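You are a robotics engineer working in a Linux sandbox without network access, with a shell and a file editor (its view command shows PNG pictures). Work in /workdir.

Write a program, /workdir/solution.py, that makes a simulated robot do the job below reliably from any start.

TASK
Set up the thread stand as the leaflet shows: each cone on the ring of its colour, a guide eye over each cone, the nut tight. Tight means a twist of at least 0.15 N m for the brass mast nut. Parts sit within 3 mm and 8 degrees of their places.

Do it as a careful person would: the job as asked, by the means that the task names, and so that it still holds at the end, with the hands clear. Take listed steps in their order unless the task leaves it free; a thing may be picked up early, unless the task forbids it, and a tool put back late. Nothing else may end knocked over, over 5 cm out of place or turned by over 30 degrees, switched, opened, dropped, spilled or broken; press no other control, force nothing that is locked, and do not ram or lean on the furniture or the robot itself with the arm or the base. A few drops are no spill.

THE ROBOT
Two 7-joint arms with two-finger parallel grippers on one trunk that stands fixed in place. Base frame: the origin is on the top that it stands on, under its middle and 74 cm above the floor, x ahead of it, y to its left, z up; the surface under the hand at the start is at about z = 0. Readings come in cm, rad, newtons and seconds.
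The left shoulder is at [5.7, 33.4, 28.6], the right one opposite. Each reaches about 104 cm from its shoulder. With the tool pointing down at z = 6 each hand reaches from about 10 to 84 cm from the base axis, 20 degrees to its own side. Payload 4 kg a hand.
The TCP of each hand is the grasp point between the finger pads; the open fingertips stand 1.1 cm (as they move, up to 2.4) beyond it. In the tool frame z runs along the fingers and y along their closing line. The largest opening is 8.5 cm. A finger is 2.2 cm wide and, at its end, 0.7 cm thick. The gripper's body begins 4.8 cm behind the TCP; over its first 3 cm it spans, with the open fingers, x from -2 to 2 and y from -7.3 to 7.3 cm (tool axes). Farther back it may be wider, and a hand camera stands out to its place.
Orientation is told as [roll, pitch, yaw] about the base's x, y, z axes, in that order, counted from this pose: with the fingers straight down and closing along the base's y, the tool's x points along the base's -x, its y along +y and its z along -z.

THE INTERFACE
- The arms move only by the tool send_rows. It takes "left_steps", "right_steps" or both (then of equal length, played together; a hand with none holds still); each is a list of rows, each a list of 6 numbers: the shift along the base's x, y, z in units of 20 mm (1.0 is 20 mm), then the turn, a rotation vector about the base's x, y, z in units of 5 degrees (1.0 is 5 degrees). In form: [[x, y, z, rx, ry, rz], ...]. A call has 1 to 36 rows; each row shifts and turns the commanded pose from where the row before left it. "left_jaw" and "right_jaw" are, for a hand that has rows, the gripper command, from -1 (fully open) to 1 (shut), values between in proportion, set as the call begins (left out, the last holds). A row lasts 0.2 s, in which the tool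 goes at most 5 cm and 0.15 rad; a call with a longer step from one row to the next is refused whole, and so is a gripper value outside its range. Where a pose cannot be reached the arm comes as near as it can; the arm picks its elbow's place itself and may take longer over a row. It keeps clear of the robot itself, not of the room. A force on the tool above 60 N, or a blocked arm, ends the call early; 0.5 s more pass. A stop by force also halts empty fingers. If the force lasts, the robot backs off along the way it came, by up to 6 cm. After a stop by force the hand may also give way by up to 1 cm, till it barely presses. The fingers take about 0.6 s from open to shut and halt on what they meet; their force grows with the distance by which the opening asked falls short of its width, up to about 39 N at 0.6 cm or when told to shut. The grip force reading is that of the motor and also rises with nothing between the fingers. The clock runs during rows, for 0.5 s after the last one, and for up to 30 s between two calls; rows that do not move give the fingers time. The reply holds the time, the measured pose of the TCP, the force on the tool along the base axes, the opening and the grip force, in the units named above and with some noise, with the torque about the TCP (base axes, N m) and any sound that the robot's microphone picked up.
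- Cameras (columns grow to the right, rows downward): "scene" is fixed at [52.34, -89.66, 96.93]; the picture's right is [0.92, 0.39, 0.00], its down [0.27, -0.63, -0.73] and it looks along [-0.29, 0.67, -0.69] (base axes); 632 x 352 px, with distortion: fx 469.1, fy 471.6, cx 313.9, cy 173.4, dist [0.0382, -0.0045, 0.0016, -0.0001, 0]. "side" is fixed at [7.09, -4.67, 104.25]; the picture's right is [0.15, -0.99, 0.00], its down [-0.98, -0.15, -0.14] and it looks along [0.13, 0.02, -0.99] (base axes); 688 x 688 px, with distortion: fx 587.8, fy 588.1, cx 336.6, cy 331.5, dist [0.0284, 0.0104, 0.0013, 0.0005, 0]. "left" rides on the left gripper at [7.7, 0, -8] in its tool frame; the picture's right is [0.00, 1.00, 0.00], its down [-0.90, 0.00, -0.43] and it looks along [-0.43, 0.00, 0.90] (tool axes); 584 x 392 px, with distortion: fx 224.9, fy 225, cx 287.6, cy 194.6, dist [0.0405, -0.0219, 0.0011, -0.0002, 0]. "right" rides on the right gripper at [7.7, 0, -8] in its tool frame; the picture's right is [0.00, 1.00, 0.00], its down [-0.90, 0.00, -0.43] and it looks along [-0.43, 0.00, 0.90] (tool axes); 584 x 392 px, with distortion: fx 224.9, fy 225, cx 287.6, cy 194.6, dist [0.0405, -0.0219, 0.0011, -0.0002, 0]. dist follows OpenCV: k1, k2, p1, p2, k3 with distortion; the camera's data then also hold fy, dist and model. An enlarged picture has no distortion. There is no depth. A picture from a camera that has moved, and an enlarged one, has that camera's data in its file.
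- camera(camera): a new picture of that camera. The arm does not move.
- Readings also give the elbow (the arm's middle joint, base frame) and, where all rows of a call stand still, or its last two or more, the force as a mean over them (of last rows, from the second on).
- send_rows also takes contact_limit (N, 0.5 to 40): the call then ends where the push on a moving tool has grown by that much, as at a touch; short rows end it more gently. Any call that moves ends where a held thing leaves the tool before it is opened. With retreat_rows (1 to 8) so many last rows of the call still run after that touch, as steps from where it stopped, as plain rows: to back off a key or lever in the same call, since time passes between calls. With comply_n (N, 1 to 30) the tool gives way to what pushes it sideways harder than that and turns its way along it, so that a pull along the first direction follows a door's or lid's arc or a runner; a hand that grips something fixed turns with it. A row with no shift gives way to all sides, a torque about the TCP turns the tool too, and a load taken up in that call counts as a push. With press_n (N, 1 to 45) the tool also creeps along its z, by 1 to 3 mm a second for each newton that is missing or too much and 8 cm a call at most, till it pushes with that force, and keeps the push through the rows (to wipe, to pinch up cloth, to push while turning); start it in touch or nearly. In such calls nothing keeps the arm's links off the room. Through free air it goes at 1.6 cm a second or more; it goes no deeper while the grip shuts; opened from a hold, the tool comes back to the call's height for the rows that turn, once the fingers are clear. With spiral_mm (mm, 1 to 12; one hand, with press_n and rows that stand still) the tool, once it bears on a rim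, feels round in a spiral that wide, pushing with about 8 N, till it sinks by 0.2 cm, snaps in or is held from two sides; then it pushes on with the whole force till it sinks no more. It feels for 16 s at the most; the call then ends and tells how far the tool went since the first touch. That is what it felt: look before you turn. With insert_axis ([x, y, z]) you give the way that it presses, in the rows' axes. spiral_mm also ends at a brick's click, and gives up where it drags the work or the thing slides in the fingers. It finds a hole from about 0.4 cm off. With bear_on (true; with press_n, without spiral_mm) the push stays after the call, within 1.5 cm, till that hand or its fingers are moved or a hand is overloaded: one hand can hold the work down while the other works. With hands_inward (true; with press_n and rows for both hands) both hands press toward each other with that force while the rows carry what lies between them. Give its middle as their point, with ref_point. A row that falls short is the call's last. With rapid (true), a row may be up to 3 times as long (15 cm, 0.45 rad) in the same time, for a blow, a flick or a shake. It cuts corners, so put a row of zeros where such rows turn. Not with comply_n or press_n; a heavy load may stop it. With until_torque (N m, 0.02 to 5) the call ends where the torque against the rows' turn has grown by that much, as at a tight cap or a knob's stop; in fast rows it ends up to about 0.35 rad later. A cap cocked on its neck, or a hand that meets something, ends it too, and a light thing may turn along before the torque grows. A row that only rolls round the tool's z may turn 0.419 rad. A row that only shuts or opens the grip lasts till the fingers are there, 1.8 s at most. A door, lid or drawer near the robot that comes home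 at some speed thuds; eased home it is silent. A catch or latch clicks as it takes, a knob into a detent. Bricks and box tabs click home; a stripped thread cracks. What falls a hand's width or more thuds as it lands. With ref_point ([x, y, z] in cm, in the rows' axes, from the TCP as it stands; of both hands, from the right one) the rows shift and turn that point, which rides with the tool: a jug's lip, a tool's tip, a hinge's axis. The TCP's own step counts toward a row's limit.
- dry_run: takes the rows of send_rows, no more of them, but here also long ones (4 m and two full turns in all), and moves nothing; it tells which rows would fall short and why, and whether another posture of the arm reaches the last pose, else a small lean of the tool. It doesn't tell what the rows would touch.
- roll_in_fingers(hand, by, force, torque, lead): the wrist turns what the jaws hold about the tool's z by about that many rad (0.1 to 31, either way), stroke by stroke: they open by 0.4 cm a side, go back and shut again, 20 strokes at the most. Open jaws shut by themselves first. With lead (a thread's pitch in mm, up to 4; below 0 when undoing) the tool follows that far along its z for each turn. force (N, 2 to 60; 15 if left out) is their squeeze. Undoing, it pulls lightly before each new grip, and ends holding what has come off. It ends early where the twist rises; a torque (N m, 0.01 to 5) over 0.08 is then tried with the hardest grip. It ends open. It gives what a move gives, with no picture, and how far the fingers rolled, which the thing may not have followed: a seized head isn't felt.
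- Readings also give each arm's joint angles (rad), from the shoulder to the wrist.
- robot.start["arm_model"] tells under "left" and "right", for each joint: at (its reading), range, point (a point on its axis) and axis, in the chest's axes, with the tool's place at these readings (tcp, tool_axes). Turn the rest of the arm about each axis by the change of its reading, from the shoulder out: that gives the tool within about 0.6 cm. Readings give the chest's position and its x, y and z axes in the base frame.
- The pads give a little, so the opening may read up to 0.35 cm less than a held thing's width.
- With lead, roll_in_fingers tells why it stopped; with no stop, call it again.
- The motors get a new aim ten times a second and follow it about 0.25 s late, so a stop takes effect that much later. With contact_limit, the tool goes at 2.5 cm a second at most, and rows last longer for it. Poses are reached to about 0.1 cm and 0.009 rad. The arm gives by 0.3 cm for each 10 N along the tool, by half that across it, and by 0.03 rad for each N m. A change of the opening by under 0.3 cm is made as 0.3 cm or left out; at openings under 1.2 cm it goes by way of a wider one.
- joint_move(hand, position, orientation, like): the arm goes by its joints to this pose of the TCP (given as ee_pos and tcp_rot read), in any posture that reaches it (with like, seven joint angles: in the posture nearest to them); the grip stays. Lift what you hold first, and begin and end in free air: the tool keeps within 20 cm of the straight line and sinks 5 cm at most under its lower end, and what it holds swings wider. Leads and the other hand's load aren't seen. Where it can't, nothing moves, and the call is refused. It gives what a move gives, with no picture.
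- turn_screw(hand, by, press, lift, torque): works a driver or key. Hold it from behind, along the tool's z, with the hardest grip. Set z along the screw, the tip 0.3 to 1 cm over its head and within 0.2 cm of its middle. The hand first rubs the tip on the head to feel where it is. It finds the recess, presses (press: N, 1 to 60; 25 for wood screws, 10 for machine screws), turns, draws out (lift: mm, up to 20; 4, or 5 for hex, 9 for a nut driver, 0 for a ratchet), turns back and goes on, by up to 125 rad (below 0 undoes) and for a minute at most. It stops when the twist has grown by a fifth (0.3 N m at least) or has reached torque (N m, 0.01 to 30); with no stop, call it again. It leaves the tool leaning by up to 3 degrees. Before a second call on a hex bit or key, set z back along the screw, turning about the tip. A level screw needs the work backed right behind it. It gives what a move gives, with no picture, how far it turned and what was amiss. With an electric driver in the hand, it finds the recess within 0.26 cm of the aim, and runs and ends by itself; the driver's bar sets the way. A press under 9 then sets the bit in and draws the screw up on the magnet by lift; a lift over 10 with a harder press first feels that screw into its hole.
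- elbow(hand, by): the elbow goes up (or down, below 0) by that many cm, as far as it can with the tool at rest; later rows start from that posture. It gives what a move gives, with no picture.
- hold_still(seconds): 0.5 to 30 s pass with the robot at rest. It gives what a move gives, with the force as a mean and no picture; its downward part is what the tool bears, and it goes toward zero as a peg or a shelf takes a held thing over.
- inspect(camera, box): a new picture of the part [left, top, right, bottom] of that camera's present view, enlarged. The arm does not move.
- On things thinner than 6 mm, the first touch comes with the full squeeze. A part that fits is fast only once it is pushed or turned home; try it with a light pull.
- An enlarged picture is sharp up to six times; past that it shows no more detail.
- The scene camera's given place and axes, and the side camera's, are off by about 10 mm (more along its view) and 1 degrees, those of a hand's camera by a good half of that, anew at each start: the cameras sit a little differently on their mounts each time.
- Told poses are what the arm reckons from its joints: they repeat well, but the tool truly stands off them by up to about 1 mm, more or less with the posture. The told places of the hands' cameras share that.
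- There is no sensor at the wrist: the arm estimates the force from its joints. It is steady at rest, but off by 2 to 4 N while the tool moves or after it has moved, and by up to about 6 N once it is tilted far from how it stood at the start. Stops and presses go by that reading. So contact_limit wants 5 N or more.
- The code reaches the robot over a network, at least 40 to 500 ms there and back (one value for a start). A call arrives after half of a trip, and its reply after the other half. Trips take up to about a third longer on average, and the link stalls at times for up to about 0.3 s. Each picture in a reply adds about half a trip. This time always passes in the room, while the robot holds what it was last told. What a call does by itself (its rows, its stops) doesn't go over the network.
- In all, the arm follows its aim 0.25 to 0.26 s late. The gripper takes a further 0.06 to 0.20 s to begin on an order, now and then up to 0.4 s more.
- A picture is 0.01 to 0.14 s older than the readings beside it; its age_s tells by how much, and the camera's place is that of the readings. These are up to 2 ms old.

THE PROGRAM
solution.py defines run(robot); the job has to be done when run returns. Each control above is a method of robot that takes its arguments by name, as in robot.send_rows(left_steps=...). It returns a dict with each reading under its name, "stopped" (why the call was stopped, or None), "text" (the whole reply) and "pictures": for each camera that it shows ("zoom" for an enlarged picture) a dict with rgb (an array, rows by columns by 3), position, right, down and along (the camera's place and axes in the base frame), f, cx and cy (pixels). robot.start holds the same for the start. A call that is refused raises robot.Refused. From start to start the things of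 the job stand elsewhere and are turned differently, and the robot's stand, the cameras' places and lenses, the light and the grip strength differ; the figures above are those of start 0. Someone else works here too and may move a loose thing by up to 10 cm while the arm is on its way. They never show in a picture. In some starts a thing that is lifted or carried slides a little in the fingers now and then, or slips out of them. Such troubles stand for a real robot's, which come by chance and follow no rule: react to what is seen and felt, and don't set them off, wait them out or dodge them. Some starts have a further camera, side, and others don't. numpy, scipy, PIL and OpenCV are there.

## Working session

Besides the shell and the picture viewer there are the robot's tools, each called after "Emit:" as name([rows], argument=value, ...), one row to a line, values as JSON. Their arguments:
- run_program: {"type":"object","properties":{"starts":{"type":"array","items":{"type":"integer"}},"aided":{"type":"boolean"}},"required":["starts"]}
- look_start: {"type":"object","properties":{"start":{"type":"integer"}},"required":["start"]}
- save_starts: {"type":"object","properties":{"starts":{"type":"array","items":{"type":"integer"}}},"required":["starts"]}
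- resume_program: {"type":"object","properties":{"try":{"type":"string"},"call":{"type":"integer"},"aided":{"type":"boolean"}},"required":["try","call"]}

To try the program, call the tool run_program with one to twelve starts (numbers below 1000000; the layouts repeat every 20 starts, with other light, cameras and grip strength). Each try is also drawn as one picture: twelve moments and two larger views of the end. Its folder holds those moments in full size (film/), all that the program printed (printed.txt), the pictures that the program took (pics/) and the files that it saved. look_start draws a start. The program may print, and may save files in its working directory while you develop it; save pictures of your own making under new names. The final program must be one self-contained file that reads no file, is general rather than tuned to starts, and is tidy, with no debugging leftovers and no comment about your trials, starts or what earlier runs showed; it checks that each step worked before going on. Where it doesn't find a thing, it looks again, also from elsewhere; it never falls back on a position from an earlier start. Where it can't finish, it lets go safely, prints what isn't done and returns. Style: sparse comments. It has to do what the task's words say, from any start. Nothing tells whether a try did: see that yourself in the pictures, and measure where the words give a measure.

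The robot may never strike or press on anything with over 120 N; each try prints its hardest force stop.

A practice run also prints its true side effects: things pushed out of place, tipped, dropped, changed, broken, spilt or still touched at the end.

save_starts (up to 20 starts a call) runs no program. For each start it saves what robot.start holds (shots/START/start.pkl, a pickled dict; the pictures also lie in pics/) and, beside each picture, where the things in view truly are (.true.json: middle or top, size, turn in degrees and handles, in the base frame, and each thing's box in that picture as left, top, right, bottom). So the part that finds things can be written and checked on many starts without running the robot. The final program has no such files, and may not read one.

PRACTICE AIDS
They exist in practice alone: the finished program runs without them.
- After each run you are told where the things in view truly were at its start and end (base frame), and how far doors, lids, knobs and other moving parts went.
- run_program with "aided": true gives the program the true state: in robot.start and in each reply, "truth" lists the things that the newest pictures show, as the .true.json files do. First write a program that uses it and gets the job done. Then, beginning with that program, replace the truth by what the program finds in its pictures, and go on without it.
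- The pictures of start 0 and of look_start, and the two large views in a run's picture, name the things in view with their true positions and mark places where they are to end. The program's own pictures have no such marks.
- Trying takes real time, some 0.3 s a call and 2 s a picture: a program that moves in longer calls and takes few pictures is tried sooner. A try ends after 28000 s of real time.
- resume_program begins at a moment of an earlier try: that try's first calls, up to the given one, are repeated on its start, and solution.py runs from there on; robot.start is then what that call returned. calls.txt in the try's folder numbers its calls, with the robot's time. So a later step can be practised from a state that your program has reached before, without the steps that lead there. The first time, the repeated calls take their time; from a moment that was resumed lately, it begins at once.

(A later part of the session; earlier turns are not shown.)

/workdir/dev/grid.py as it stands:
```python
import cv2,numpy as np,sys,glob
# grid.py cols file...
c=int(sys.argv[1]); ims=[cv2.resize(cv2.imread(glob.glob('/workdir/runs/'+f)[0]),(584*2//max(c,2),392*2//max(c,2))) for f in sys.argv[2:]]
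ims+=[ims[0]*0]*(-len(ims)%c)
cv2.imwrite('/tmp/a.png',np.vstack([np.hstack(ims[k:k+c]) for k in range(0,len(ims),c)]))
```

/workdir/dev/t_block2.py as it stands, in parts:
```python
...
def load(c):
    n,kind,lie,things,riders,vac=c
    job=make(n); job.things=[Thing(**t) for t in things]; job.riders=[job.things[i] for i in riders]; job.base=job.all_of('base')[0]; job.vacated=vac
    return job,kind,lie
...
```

View /workdir/runs/032_start417/film.png

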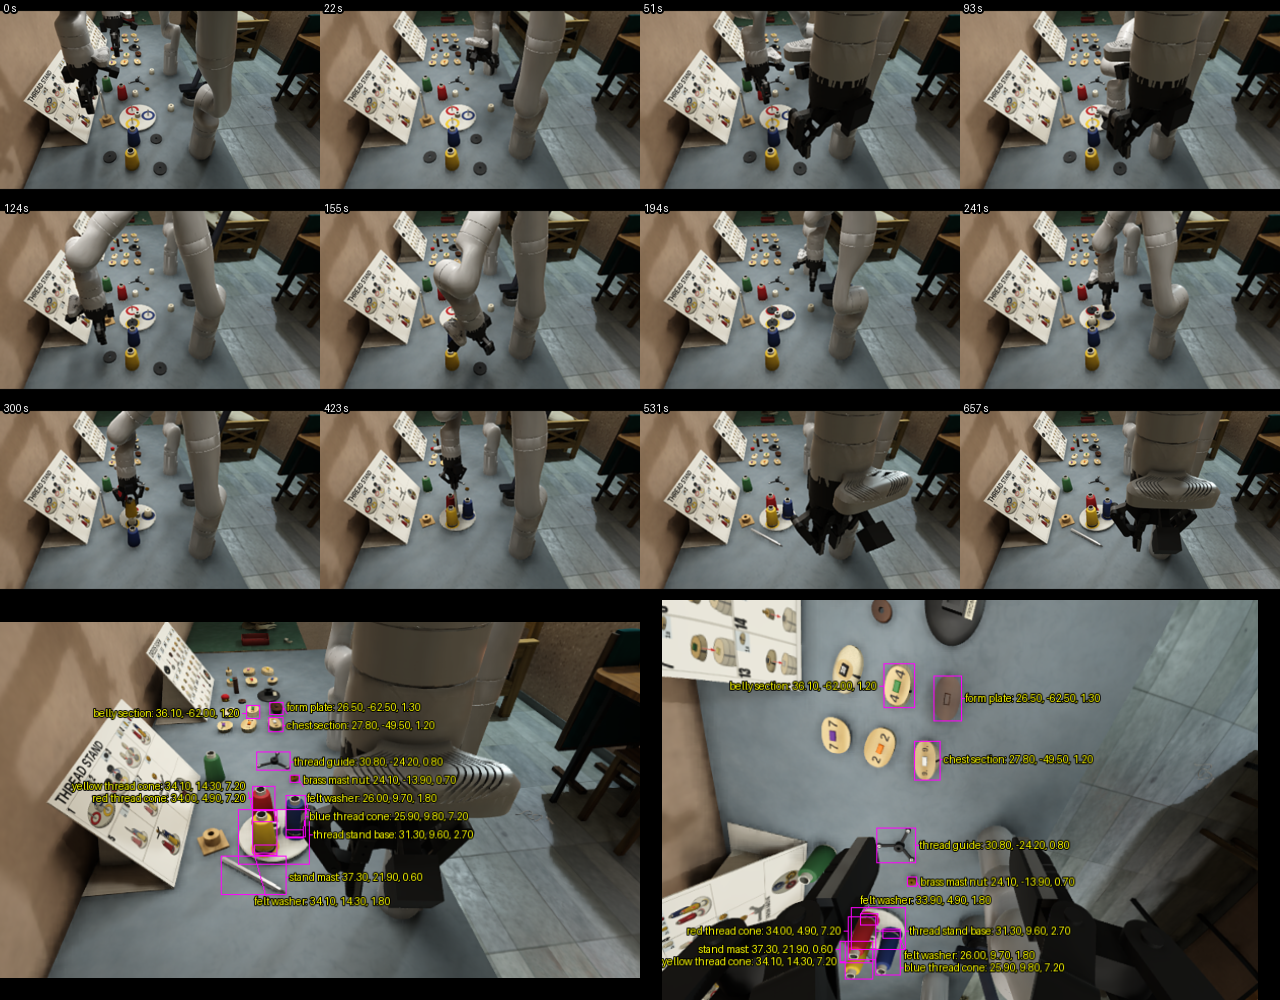

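```bash
cd /workdir; grep -n "" runs/032_start417/calls.txt | awk -F: '{print $2}' | awk '$2>330 && $2<470' | tr '\n' ';' | cut -c1-3500; echo; ls runs/032_start417/pics | wc -l;  ls runs/032_start417/pics | grep png | tr '\n' ' ' | cut -c1-3000
```

```text
269 331.1 s send_rows;270 331.2 s inspect;271 331.6 s inspect;272 332.7 s send_rows;273 333.5 s send_rows;274 333.7 s inspect;275 334.0 s inspect;276 335.5 s send_rows;277 339.7 s send_rows;278 341.3 s send_rows;279 342.9 s send_rows;280 343.1 s inspect;281 343.9 s dry_run;282 345.9 s send_rows;283 346.1 s inspect;284 347.1 s send_rows;285 350.9 s send_rows;286 351.1 s inspect;287 354.0 s send_rows;288 355.9 s send_rows;289 357.7 s send_rows;290 357.8 s inspect;291 358.2 s dry_run;292 360.2 s send_rows;293 360.4 s inspect;294 360.8 s inspect;295 362.0 s send_rows;296 362.8 s send_rows;297 363.0 s inspect;298 363.4 s inspect;299 364.8 s send_rows;300 369.1 s send_rows;301 370.6 s send_rows;302 372.2 s send_rows;303 372.3 s inspect;304 372.7 s dry_run;305 374.7 s send_rows;306 374.8 s inspect;307 375.8 s dry_run;308 377.2 s send_rows;309 377.4 s inspect;310 378.3 s send_rows;311 381.4 s send_rows;312 384.7 s send_rows;313 386.3 s send_rows;314 388.7 s send_rows;315 388.8 s inspect;316 389.0 s inspect;317 389.8 s dry_run;318 393.3 s send_rows;319 393.5 s inspect;320 393.9 s inspect;321 394.1 s inspect;322 395.2 s send_rows;323 396.0 s send_rows;324 396.1 s inspect;325 396.5 s inspect;326 396.7 s inspect;327 398.9 s send_rows;328 400.0 s send_rows;329 401.1 s send_rows;330 402.0 s send_rows;331 402.1 s inspect;332 402.5 s inspect;333 402.7 s inspect;334 404.9 s send_rows;335 406.1 s send_rows;336 423.3 s send_rows;337 425.1 s send_rows;338 425.9 s send_rows;339 426.1 s inspect;340 426.4 s inspect;341 426.6 s inspect;342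 428.9 s send_rows;343 430.1 s send_rows;344 447.3 s send_rows;345 448.4 s send_rows;346 449.8 s send_rows;347 450.7 s dry_run;348 453.1 s send_rows;349 453.3 s dry_run;350 456.1 s send_rows;351 456.3 s dry_run;352 460.5 s send_rows;353 460.7 s dry_run;354 463.5 s send_rows;355 463.7 s dry_run;356 466.1 s send_rows;357 466.2 s inspect;358 466.4 s inspect;359 467.6 s send_rows;360 469.4 s send_rows;

456
000_left.png 000_right.png 000_scene.png 000_side.png 001_scene.png 002_right.png 003_left.png 004_side.png 010_zoom.png 014_zoom.png 017_zoom.png 021_zoom.png 022_zoom.png 026_zoom.png 027_zoom.png 028_zoom.png 029_zoom.png 030_zoom.png 031_zoom.png 032_zoom.png 033_zoom.png 034_zoom.png 035_zoom.png 036_zoom.png 037_zoom.png 038_zoom.png 039_zoom.png 040_zoom.png 041_zoom.png 043_zoom.png 044_zoom.png 045_zoom.png 048_zoom.png 049_zoom.png 050_zoom.png 051_zoom.png 052_zoom.png 053_zoom.png 060_zoom.png 063_zoom.png 067_zoom.png 070_zoom.png 074_zoom.png 075_zoom.png 076_zoom.png 077_zoom.png 078_zoom.png 079_zoom.png 080_zoom.png 081_zoom.png 082_zoom.png 083_scene.png 084_right.png 085_left.png 086_side.png 090_zoom.png 094_zoom.png 100_zoom.png 103_zoom.png 104_zoom.png 108_zoom.png 109_zoom.png 115_zoom.png 123_zoom.png 126_zoom.png 131_zoom.png 134_zoom.png 135_zoom.png 139_zoom.png 140_zoom.png 146_zoom.png 149_zoom.png 153_zoom.png 158_zoom.png 161_zoom.png 162_zoom.png 166_zoom.png 167_zoom.png 172_zoom.png 173_zoom.png 179_zoom.png 180_zoom.png 181_zoom.png 182_zoom.png 183_zoom.png 184_zoom.png 185_zoom.png 188_zoom.png 191_zoom.png 195_zoom.png 200_zoom.png 203_zoom.png 204_zoom.png 207_zoom.png 208_zoom.png 214_zoom.png 217_zoom.png 221_zoom.png 225_zoom.png 228_zoom.png 229_zoom.png 232_zoom.png 233_zoom.png 239_zoom.png 242_zoom.png 246_zoom.png 250_zoom.png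 254_zoom.png 255_zoom.png 258_zoom.png 259_zoom.png 264_zoom.png 268_zoom.png 271_zoom.png 275_zoom.png 279_zoom.png 280_zoom.png 283_zoom.png 284_zoom.png 289_zoom.png 292_zoom.png 296_zoom.png 300_zoom.png 303_zoom.png 304_zoom.png 308_zoom.png 309_zoom.png 314_zoom.png 317_zoom.png 320_zoom.png 325_zoom.png 328_zoom.png 329_zoom.png 332_zoom.png 333_zoom.png 338_zoom.png 342_zoom.png 345_zoom.png 351_zoom.png 352_zoom.png 356_zoom.png 357_zoom.png 358_zoom.png 361_zoom.png 362_zoom.png 363_zoom.png 368_zoom.png 369_zoom.png 370_zoom.png 377_zoom.png 378_zoom.png 379_zoom.png 396_zoom.png 397_zoom.png 406_zoom.png 411_zoom.png 417_zoom.png 418_zoom.png 419_zoom.png 420_zoom.png 421_zoom.png 422_zoom.png 423_zoom.png 426_zoom.png 431_zoom.png 434_zoom.png 435_zoom.png 436_zoom.png 437_zoom.png 438_zoom.png 439_zoom.png 440_zoom.png 443_zoom.png 449_zoom.png 452_zoom.png 453_zoom.png 454_zoom.png 455_zoom.png 456_zoom.png 457_zoom.png 458_zoom.png 461_zoom.png 466_zoom.png 469_zoom.png 470_zoom.png 471_zoom.png 472_zoom.png 473_zoom.png 474_zoom.png 475_zoom.png 479_zoom.png 484_zoom.png 487_zoom.png 488_zoom.png 489_zoom.png 490_zoom.png 491_zoom.png 492_zoom.png 493_zoom.png 496_zoom.png 502_zoom.png 505_zoom.png 506_zoom.png 507_zoom.png 508_zoom.png 509_zoom.png 510_zoom.png 511_zoom.png 514_zoom.png 519_zoom.png 522_zoom.png 523_zoom.png 524_zoom.png 525_zoom.png 526_zoom.png 527_zoom.png 528_zoom.png 531_zoom.png 537_zoom.png 540_zoom.png 541_zoom.png 542_zoom.png 543_zoom.png 544_zoom.png 545_zoom.png 546_zoom.png 549_zoom.png 554_zoom.png 
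```

```bash
cd /workdir/dev; python3 grid.py 4 $(for n in 342 345 351 352 356 357 358 361 362 363 368 369 370 377 378 379 396 397; do echo 032_start417/pics/${n}_zoom.png; done)
```

```text
(no output)
```

View /tmp/a.png

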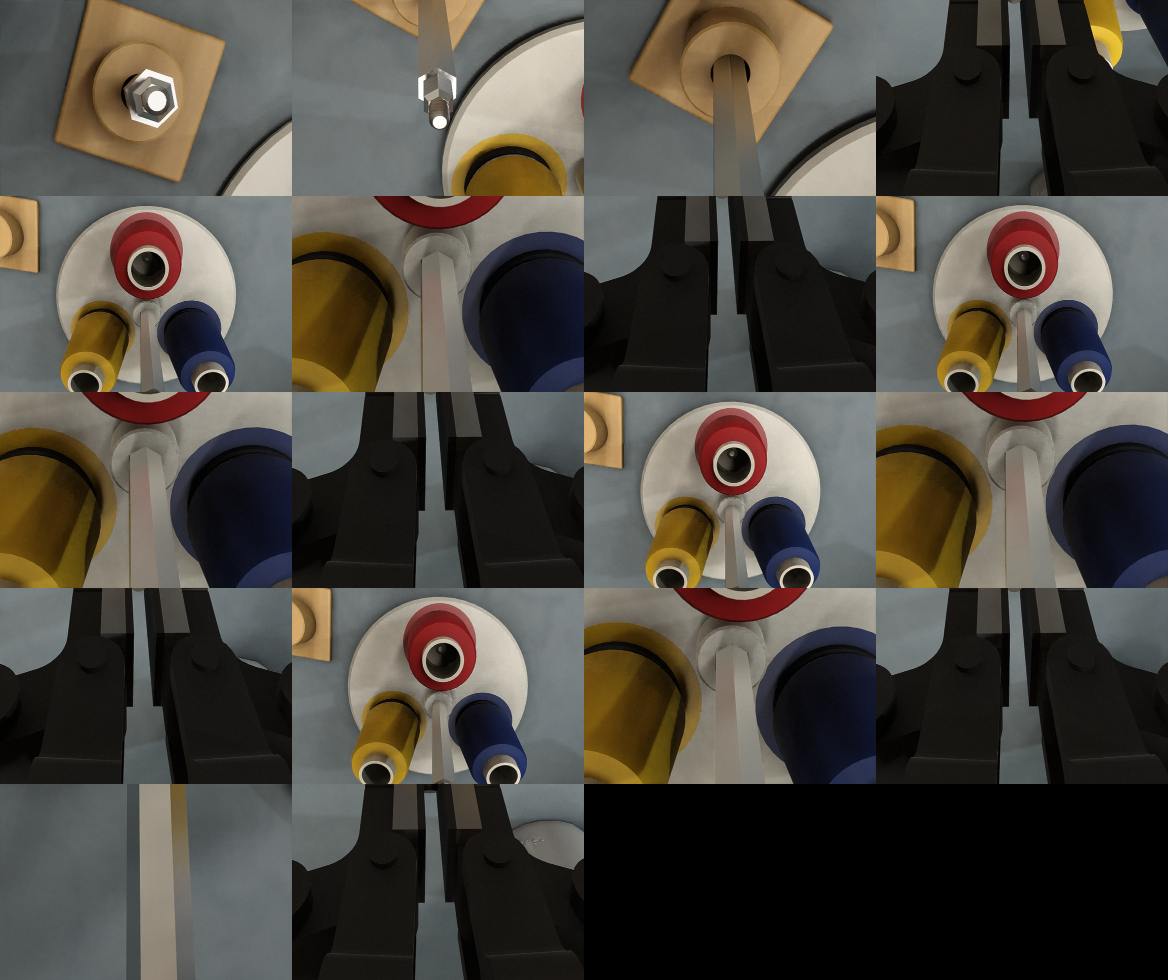

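```bash
cd /workdir/dev; grep -n -A14 "STEP mast" ../runs/029_start369/dbg.txt | sed 's/miss \[[^]]*\] \[[^]]*\] //; s/ sag .* j \[[^]]*\]//' | cut -c1-150; grep -A32 "STEP mast" ../runs/029_start369/dbg.txt | grep -E "hold|insert" | cut -c1-150; n=$(grep -m1 "hold mast" ../runs/029_start369/dbg.txt | sed 's/.*#\([0-9]*\) .*/\1/'); n=$(printf %03d $n); python3 grid.py 2 029_start369/fit${n}a.jpg 029_start369/fit${n}b.jpg 032_start417/pics/351_zoom.png 032_start417/pics/352_zoom.png; python3 - <<'E'
import json
for n in (345,351,352,356,357,361,362,368,369,377,378,396):
    j=json.load(open('/workdir/runs/032_start417/pics/%d_zoom.json'%n)); print(n,[round(x,2) for x in j['position']],[round(x,3) for x in j['along']])
E
```

```text
313:STEP mast 362.7 c305 real 318
314-    move left [47.79,2.45,27.95,1.57,0.] F [-0.1,0.,1.] o 6.01  
315-  fit mast  [47.66,-5.23,0.8] yaw -0.087 match 1.00 #110 c308
316-pick mast [47.66,-5.23,0.8] left [0.,115.03]
317-    move left [47.66,-5.23,29.56,2.01,0.] F [0.3,-1.8,1.6] o 2.79  
318-  fit mast  [47.64,-5.22,0.8] yaw -0.084 match 0.87 #111 c311
319-    move left [47.66,-5.23,29.56,2.01,0.] F [0.,-1.4,1.6] o 2.79  
320-    move left [47.66,-5.23,23.41,2.01,0.] F [0.,-0.7,0.5] o 2.79  
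321-    move left [47.66,-5.23,16.86,2.01,0.] F [-0.6,-2.1,1.] o 2.79  
322-    move left [47.66,-5.23,16.85,2.01,0.] F [-0.6,-2.,1.1] o 1.2  
323-  gripped 1.2 37.4
324-    move left [47.67,-5.23,21.36,2.01,0.] F [0.7,-0.7,-0.4] o 1.2  
325-  hold mast [-0.,0.04,0.01] [-0.4,0.82,0.] sq 1.20 match 1.00 #112 c318
326-    let down [6.5,8.5,11.5,14.5,15.5,15.5,15.5,15.5,13.5,11.7,8.8,5.9]
327-    move left [31.62,-6.02,21.88,2.03,-0.] F [-0.5,-0.7,0.5] o 1.2  
  hold mast [-0.,0.04,0.01] [-0.4,0.82,0.] sq 1.20 match 1.00 #112 c318
  hold mast [-0.,-0.01,0.01] [-1.83,0.73,0.] sq 1.20 match 0.97 #114 c323
  hold mast [-0.01,0.03,0.01] [2.71,0.33,-0.] sq 1.20 match 0.99 #116 c328
  inserted: short 0.07 F [-0.3,-0.5,1.9]
345 [52.63, 5.05, 37.57] [-0.333, 0.276, -0.902]
351 [52.6, 4.99, 29.37] [-0.332, 0.279, -0.901]
352 [52.6, 5.0, 29.36] [-0.332, 0.279, -0.901]
356 [34.89, 2.83, 30.02] [-0.207, 0.38, -0.902]
357 [34.9, 2.83, 30.02] [-0.207, 0.38, -0.902]
361 [34.92, 2.83, 30.12] [-0.207, 0.379, -0.902]
362 [34.93, 2.82, 30.11] [-0.207, 0.379, -0.902]
368 [35.11, 2.91, 30.04] [-0.215, 0.379, -0.9]
369 [35.1, 2.91, 30.05] [-0.215, 0.379, -0.9]
377 [35.22, 3.01, 29.64] [-0.218, 0.375, -0.901]
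378 [35.23, 3.04, 29.65] [-0.218, 0.375, -0.901]
396 [39.59, 19.98, 28.43] [-0.331, 0.281, -0.901]
```

View /tmp/a.png

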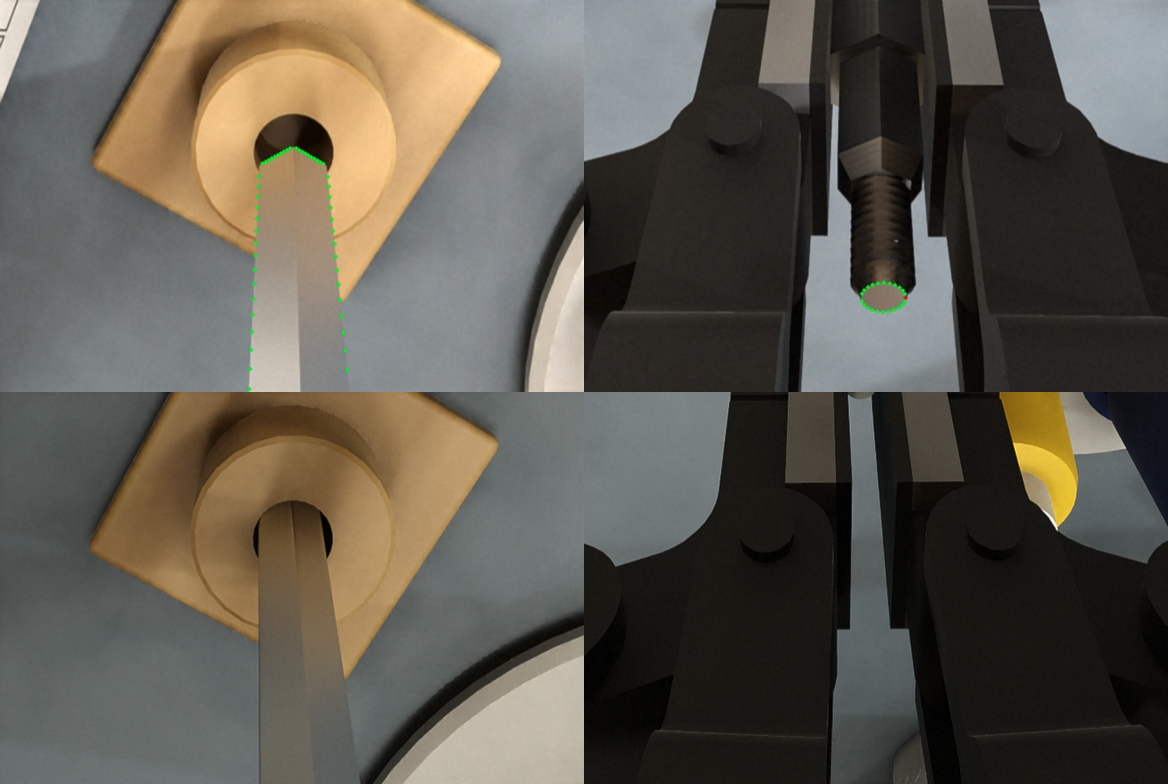

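```bash
cd /workdir; awk '$1>=75 && $1<=165' runs/032_start415/calls.txt | tr '\n' ';' | sed 's/ s / /g; s/send_rows/S/g; s/inspect/I/g; s/dry_run/D/g' | cut -c1-2500; echo; ls runs/032_start415/pics | grep png | sort -n | sed -n '60,135p' | tr '\n' ' '
```

```text
75 78.4 I;76 78.7 D;77 80.4 S;78 80.5 I;79 80.8 I;80 81.0 I;81 81.3 I;82 81.5 I;83 81.7 I;84 82.3 I;85 82.6 D;86 86.8 S;87 87.0 D;88 89.5 S;89 89.6 I;90 89.9 I;91 90.1 I;92 90.4 I;93 90.6 I;94 90.9 I;95 92.4 D;96 96.4 S;97 96.6 I;98 96.8 I;99 97.1 I;100 97.3 I;101 97.6 I;102 97.8 I;103 98.6 I;104 98.9 D;105 102.8 S;106 102.9 I;107 103.2 I;108 103.4 I;109 103.7 I;110 103.9 I;111 104.2 I;112 105.4 I;113 105.7 I;114 106.0 D;115 111.8 S;116 112.0 I;117 112.2 I;118 112.4 I;119 112.7 I;120 112.9 I;121 113.2 I;122 114.1 I;123 114.5 I;124 114.8 D;125 114.9 D;126 115.1 D;127 124.1 S;128 124.3 I;129 124.5 I;130 124.8 I;131 125.0 I;132 125.2 I;133 125.5 I;134 126.8 I;135 127.1 D;136 130.7 S;137 130.9 D;138 133.3 S;139 133.5 I;140 133.7 I;141 134.0 I;142 134.2 I;143 134.5 I;144 134.7 I;145 136.4 I;146 136.7 I;147 137.0 D;148 137.2 D;149 137.3 D;150 137.5 D;151 141.4 S;152 141.6 I;153 141.8 I;154 142.1 I;155 142.3 I;156 142.6 I;157 142.8 I;158 144.3 I;159 144.6 I;160 144.9 D;161 148.8 S;162 149.0 I;163 149.2 I;164 149.4 I;165 149.7 I;

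101_zoom.png 102_zoom.png 103_zoom.png 104_zoom.png 105_zoom.png 106_zoom.png 110_zoom.png 111_zoom.png 112_zoom.png 113_zoom.png 114_zoom.png 116_zoom.png 117_zoom.png 121_zoom.png 122_zoom.png 123_zoom.png 124_zoom.png 125_zoom.png 126_zoom.png 127_zoom.png 128_zoom.png 132_zoom.png 133_zoom.png 134_zoom.png 135_zoom.png 136_zoom.png 137_zoom.png 138_zoom.png 139_zoom.png 145_zoom.png 146_zoom.png 147_zoom.png 148_zoom.png 149_zoom.png 150_zoom.png 151_zoom.png 157_zoom.png 158_zoom.png 159_zoom.png 160_zoom.png 161_zoom.png 162_zoom.png 163_zoom.png 164_zoom.png 171_zoom.png 172_zoom.png 173_zoom.png 174_zoom.png 175_zoom.png 176_zoom.png 177_zoom.png 178_zoom.png 181_zoom.png 183_zoom.png 184_zoom.png 185_zoom.png 186_zoom.png 187_zoom.png 188_zoom.png 189_scene.png 190_right.png 191_left.png 192_side.png 198_zoom.png 202_zoom.png 207_zoom.png 210_zoom.png 211_zoom.png 214_zoom.png 215_zoom.png 221_zoom.png 224_zoom.png 228_zoom.png 232_zoom.png 235_zoom.png 236_zoom.png 
```

View /workdir/runs/032_start415/film.png

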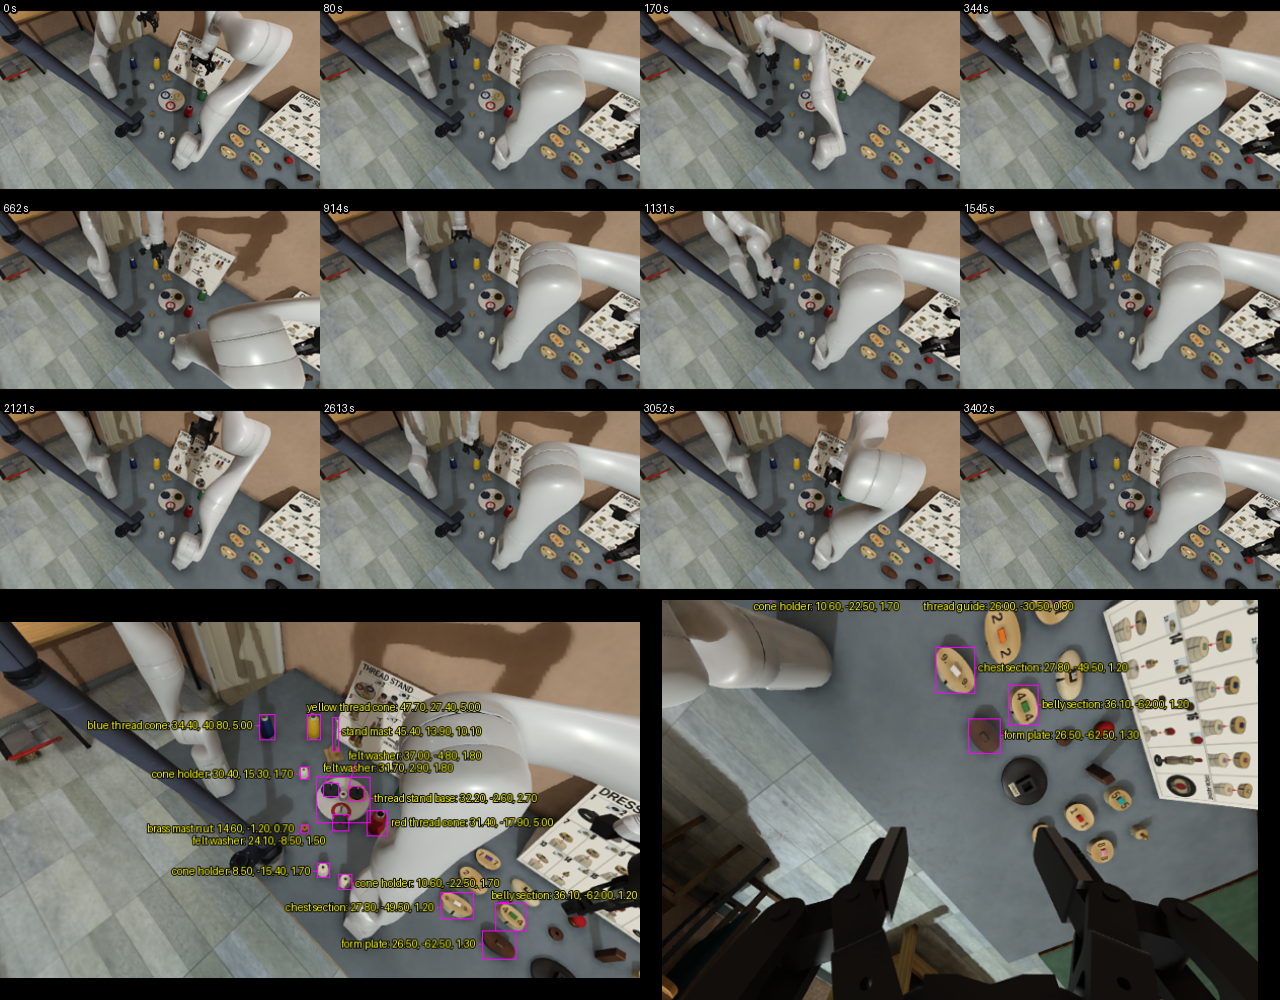

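```bash
cd /workdir; md5sum solution.py; ls dev/src; wc -l dev/src/*; ls runs | tail -30
```

```text
4e1f056960e70fc2c1e85e4d7d143227  solution.py
a_head.py
b_view.py
c_parts.py
d_find.py
d_fit.py
d_tumbled.py
e_room.py
f_arm.py
g_scene.py
h_job.py
h_rescue.py
i_job.py
y_dbg.py
    63 dev/src/a_head.py
    54 dev/src/b_view.py
   107 dev/src/c_parts.py
   233 dev/src/d_find.py
   135 dev/src/d_fit.py
    99 dev/src/d_tumbled.py
    60 dev/src/e_room.py
   267 dev/src/f_arm.py
   201 dev/src/g_scene.py
   320 dev/src/h_job.py
   152 dev/src/h_rescue.py
   317 dev/src/i_job.py
   102 dev/src/y_dbg.py
  2110 total
027_start362
027_start363
027_start364
027_start365
027_start366
027_start367
027_start368
027_start369
027_start370
027_start371
027_start372
027_start373
028_start380
028_start384
028_start393
029_start369
030_start369
031_start369
032_start414
032_start415
032_start416
032_start417
032_start418
032_start419
032_start420
032_start421
032_start422
032_start423
032_start424
032_start425
```

```bash
cd /workdir/dev/src; cat a_head.py b_view.py c_parts.py
```

```text
"""Set up the thread stand: washers, holders, cones, mast, guide and nut, in the leaflet's order.

Lengths are in cm, angles in rad. A hand's pose is (x, y, z, yaw, lean), lean being a turn about the closing line.
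"""
from collections import Counter
from dataclasses import dataclass, replace
from itertools import islice, product

import cv2
import numpy as np
from scipy.optimize import least_squares
from scipy.spatial.transform import Rotation

HANDS = {"left": 1, "right": -1}
UP = np.array([0.0, 0.0, 1.0])
FINGERS_DOWN = np.diag([-1.0, 1.0, -1.0])
HAND_CAMERA = np.array([7.7, 0.0, -8.0])
THIRD = 2 * np.pi / 3
SIXTH = np.pi / 3

RING_COLOURS = ("blue", "red", "yellow")
DISC_TOP, DISC_RADIUS = 1.4, 9.4
RING_RADII = (2.2, 3.485)
PIN_CIRCLE, PIN_TOP = 5.4, 5.4
SOCKET_TOP, SOCKET_FLOOR, SOCKET_FLATS = 4.0, 1.4, 1.226
MAST_LENGTH, MAST_SHOULDER, MAST_FLATS, MAST_FOOT_IN_BLOCK = 18.65, 16.0, 1.2, 0.8
LEAFLET_WIDTH, LEAFLET_RUN, LEAFLET_HEIGHT, LEAFLET_DEPTH = 42.0, 14.2, 26.5, 19.3


class Trouble(Exception):
    """A step did not work."""


def heading(angle):
    return np.stack([np.cos(angle), np.sin(angle), np.zeros_like(angle, dtype=float)], -1)


def wrap(angle, period=2 * np.pi):
    return (angle + period / 2) % period - period / 2


def apart(a, b):
    return float(np.hypot(a[0] - b[0], a[1] - b[1]))


def turn_matrix(vector):
    return Rotation.from_rotvec(vector).as_matrix()


def turn_between(start, end):
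    return Rotation.from_matrix(end @ start.T).as_rotvec()


def tool_axes(pose):
    pose = np.asarray(pose, float)
    return Rotation.from_euler("yz", pose[..., [4, 3]]).as_matrix() @ FINGERS_DOWN


def finger_reach(opening):
    """How far the fingertips stand beyond the TCP."""
    return np.sqrt(5.68**2 - (opening / 2 - 0.55) ** 2) - 3.22


# Pictures


class View:
    """A picture and its camera; `mount` corrects the told place and axes in the camera's own frame."""

    def __init__(self, picture, mount=None):
        self.rgb = cv2.GaussianBlur(np.asarray(picture["rgb"], np.float32), (0, 0), 0.7)
        self.size = np.array(self.rgb.shape[1::-1])
        self.focal = np.array([picture["f"], picture.get("fy", picture["f"])])
        self.middle = np.array([picture["cx"], picture["cy"]])
        self.lens = np.array(picture.get("dist", np.zeros(5)), float)
        self.told_place = np.array(picture["position"], float)
        axes = np.column_stack([picture["right"], picture["down"], picture["along"]])
        self.told_axes = Rotation.from_matrix(axes).as_matrix()
        self.remount(np.zeros(6) if mount is None else mount)

    def remount(self, mount):
        self.place = self.told_place + self.told_axes @ mount[:3]
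        self.axes = self.told_axes @ turn_matrix(mount[3:])
        return self

    def project(self, points):
        local = (np.asarray(points, float) - self.place) @ self.axes
        flat = local[..., :2] / np.maximum(local[..., 2:], 1e-3)
        if self.lens.any():
            k1, k2, p1, p2 = self.lens[:4]
            a, b = flat[..., 0], flat[..., 1]
            r2 = np.minimum(a * a + b * b, 3.0)
            gain = 1 + k1 * r2 + k2 * r2 * r2
            flat = np.stack([a * gain + 2 * p1 * a * b + p2 * (r2 + 2 * a * a),
                             b * gain + p1 * (r2 + 2 * b * b) + 2 * p2 * a * b], -1)
        return flat * self.focal + self.middle

    def on_level(self, pixels, z):
        flat = (np.asarray(pixels, float) - self.middle) / self.focal
        rays = np.concatenate([flat, np.ones(flat.shape[:-1] + (1,))], -1) @ self.axes.T
        return self.place + rays * (self.place[2] - z) / np.maximum(-rays[..., 2:], 0.05)

    def inside(self, pixels, border=1):
        return ((pixels >= border) & (pixels <= self.size - 1 - border)).all(-1)

    def sample(self, pixels, image=None):
        """Image values at the pixels; NaN outside the picture."""
        image = self.rgb if image is None else image
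        flat = np.clip(pixels, -9, 9999).astype(np.float32).reshape(-1, 2)
        padded = np.resize(flat, (len(flat) // 512 + 1, 512, 2))
        values = cv2.remap(image, padded, None, cv2.INTER_LINEAR, borderValue=(np.nan,) * 4)
        return values.reshape((-1,) + image.shape[2:])[:len(flat)].reshape(pixels.shape[:-1] + image.shape[2:])

    def pixels_per_cm(self, point):
        return self.focal[0] / max((point - self.place) @ self.axes[:, 2], 1.0)


# The parts
#
# An outline has a row for each edge point: place, tangent, outward normal, facing and shade. Facing 1 shows only
# from the side that it faces, -1 only from behind. Shade 1 is lighter inside, -1 darker. 0 is either.


def circle(centre, radius, count=16):
    return np.asarray(centre, float) + radius * heading(np.arange(count) * 2 * np.pi / count)


def rim(radius, z, facing=0, shade=0, centre=(0, 0, 0), count=40):
    normals = circle([0, 0, 0], 1, count)
    return np.c_[centre + radius * normals + z * UP, np.cross(UP, normals), normals, [[facing, shade]] * count]


def ridge(start, end, normal, facing=0, shade=0, count=6):
    along = np.subtract(end, start) / np.linalg.norm(np.subtract(end, start))
    return np.c_[np.linspace(start, end, count + 2)[1:-1], [[*along, *normal, facing, shade]] * count]


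def polygon(sides, flats, z, facing=0, shade=0, count=6):
    corners = circle(z * UP, flats / 2 / np.cos(np.pi / sides), sides)
    return np.vstack([ridge(corners[k - 1], corners[k], heading((2 * k - 1) * np.pi / sides), facing, shade, count)
                      for k in range(sides)])


PINS = circle([0, 0, 0], PIN_CIRCLE, 3)
OUTLINES = {
    "washer": [rim(2.695, 0.71, -1, -1, count=60), rim(2.7, 0.1, 1, -1, count=60), rim(0.473, 0.81, count=20)],
    "holder": [rim(0.441, 3.4, 0, -1), rim(1.355, 3.4), rim(1.856, 0.02, 1)],
    "cone": [rim(1.038, 10, 0, -1), rim(1.258, 10, -1, 1), rim(1.318, 8.9, 1), rim(2.1, 8.69, 1), rim(2.828, 0.88, 1)],
    "guide": [rim(1.3, 1.515, -1, -1), polygon(6, 0.95, 1.6, count=3),
              *(rim(0.46, 0.53, 0, 1, pin, 20) for pin in PINS), *(rim(0.227, 0.59, 0, -1, pin, 12) for pin in PINS)],
    "nut": [rim(0.322, 1.45, 0, -1, count=30), rim(1.2, 1.45, count=50)],
    "block": [polygon(4, 6.45, 0.75, -1, count=12), polygon(4, 6.45, 0.05, 1, count=12), rim(1.9, 3.55, 1, count=30)],
    "mast": [polygon(6, MAST_FLATS, MAST_SHOULDER), rim(0.2, MAST_LENGTH, count=16)],
    "base": [*(rim(radius, DISC_TOP, 0, shade, pin, 48) for pin in PINS for radius, shade in zip(RING_RADII, (1, -1))),
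             rim(9.405, 1.1, -1, 1, count=90), polygon(6, SOCKET_FLATS, SOCKET_TOP, 0, -1, 4)],
    "held mast": [rim(0.2, MAST_LENGTH, 1, 1, count=24), rim(0.2, MAST_LENGTH, -1, count=24),
                  polygon(6, MAST_FLATS, 0.2, 1, count=10),
                  *(ridge([-0.346, 0.6 * side, 0.3], [-0.346, 0.6 * side, 12], [-0.5, 0.866 * side, 0], count=20)
                    for side in (-1, 1))],
}
OUTLINES = {name: np.vstack(rows) for name, rows in OUTLINES.items()}


@dataclass
class Kind:
    """`posts` are the (radius, top) that fill it, `period` its turn symmetry (0 if round); it is gripped with the
    fingertips at height `tips`, where it is `width` wide, by asking for an opening `squeeze` less than that."""
    posts: list
    period: float = 0.0
    tips: float = 0.0
    width: float = 0.0
    squeeze: float = 1.0

    @property
    def height(self):
        return self.posts[-1][1]

    @property
    def radius(self):
        return self.posts[0][0]

    @property
    def open_width(self):
        return self.width + 1.6

    @property
    def narrowest(self):
        """A smaller opening means empty fingers; that of soft felt tells nothing."""
        return self.width - 0.8 if self.height > 1 else 0.0


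KINDS = {
    "washer": Kind([(2.7, 0.8)], 0, 0.18, 5.4, 0.55),
    "holder": Kind([(1.85, 1.7), (1.6, 3.4)], 0, 1.2, 3.55),
    "cone": Kind([(2.85, 4.5), (2.5, 9), (1.3, 10)], 0, 6.0, 4.8),
    "mast": Kind([(0.75, MAST_LENGTH)], SIXTH, 13.6, MAST_FLATS),
    "guide": Kind([(6.2, 0.6), (1.3, 1.6)], THIRD, 0.7, 2.6),
    "nut": Kind([(1.3, 1.45)], 0, 0.35, 2.6),
    "block": Kind([(4.6, 0.8), (1.9, 3.6)], np.pi / 2),
    "base": Kind([(DISC_RADIUS, DISC_TOP), (1.45, SOCKET_TOP)], THIRD),
}


@dataclass(eq=False)
class Thing:
    """A thing standing upright with the middle of its foot at `place`."""
    kind: str
    place: np.ndarray
    yaw: float = 0.0
    colour: str = ""
    score: float = 0.0

    @property
    def axes(self):
        return turn_matrix(self.yaw * UP)

    def posts(self):
        x, y, z = self.place
        posts = [(x, y, radius, z if z > PIN_TOP else 0, z + top) for radius, top in KINDS[self.kind].posts]
        if self.kind == "base":
            posts += [(*pin[:2], 0.4, 0, PIN_TOP) for pin in self.place + PINS @ self.axes.T]
        return posts
```

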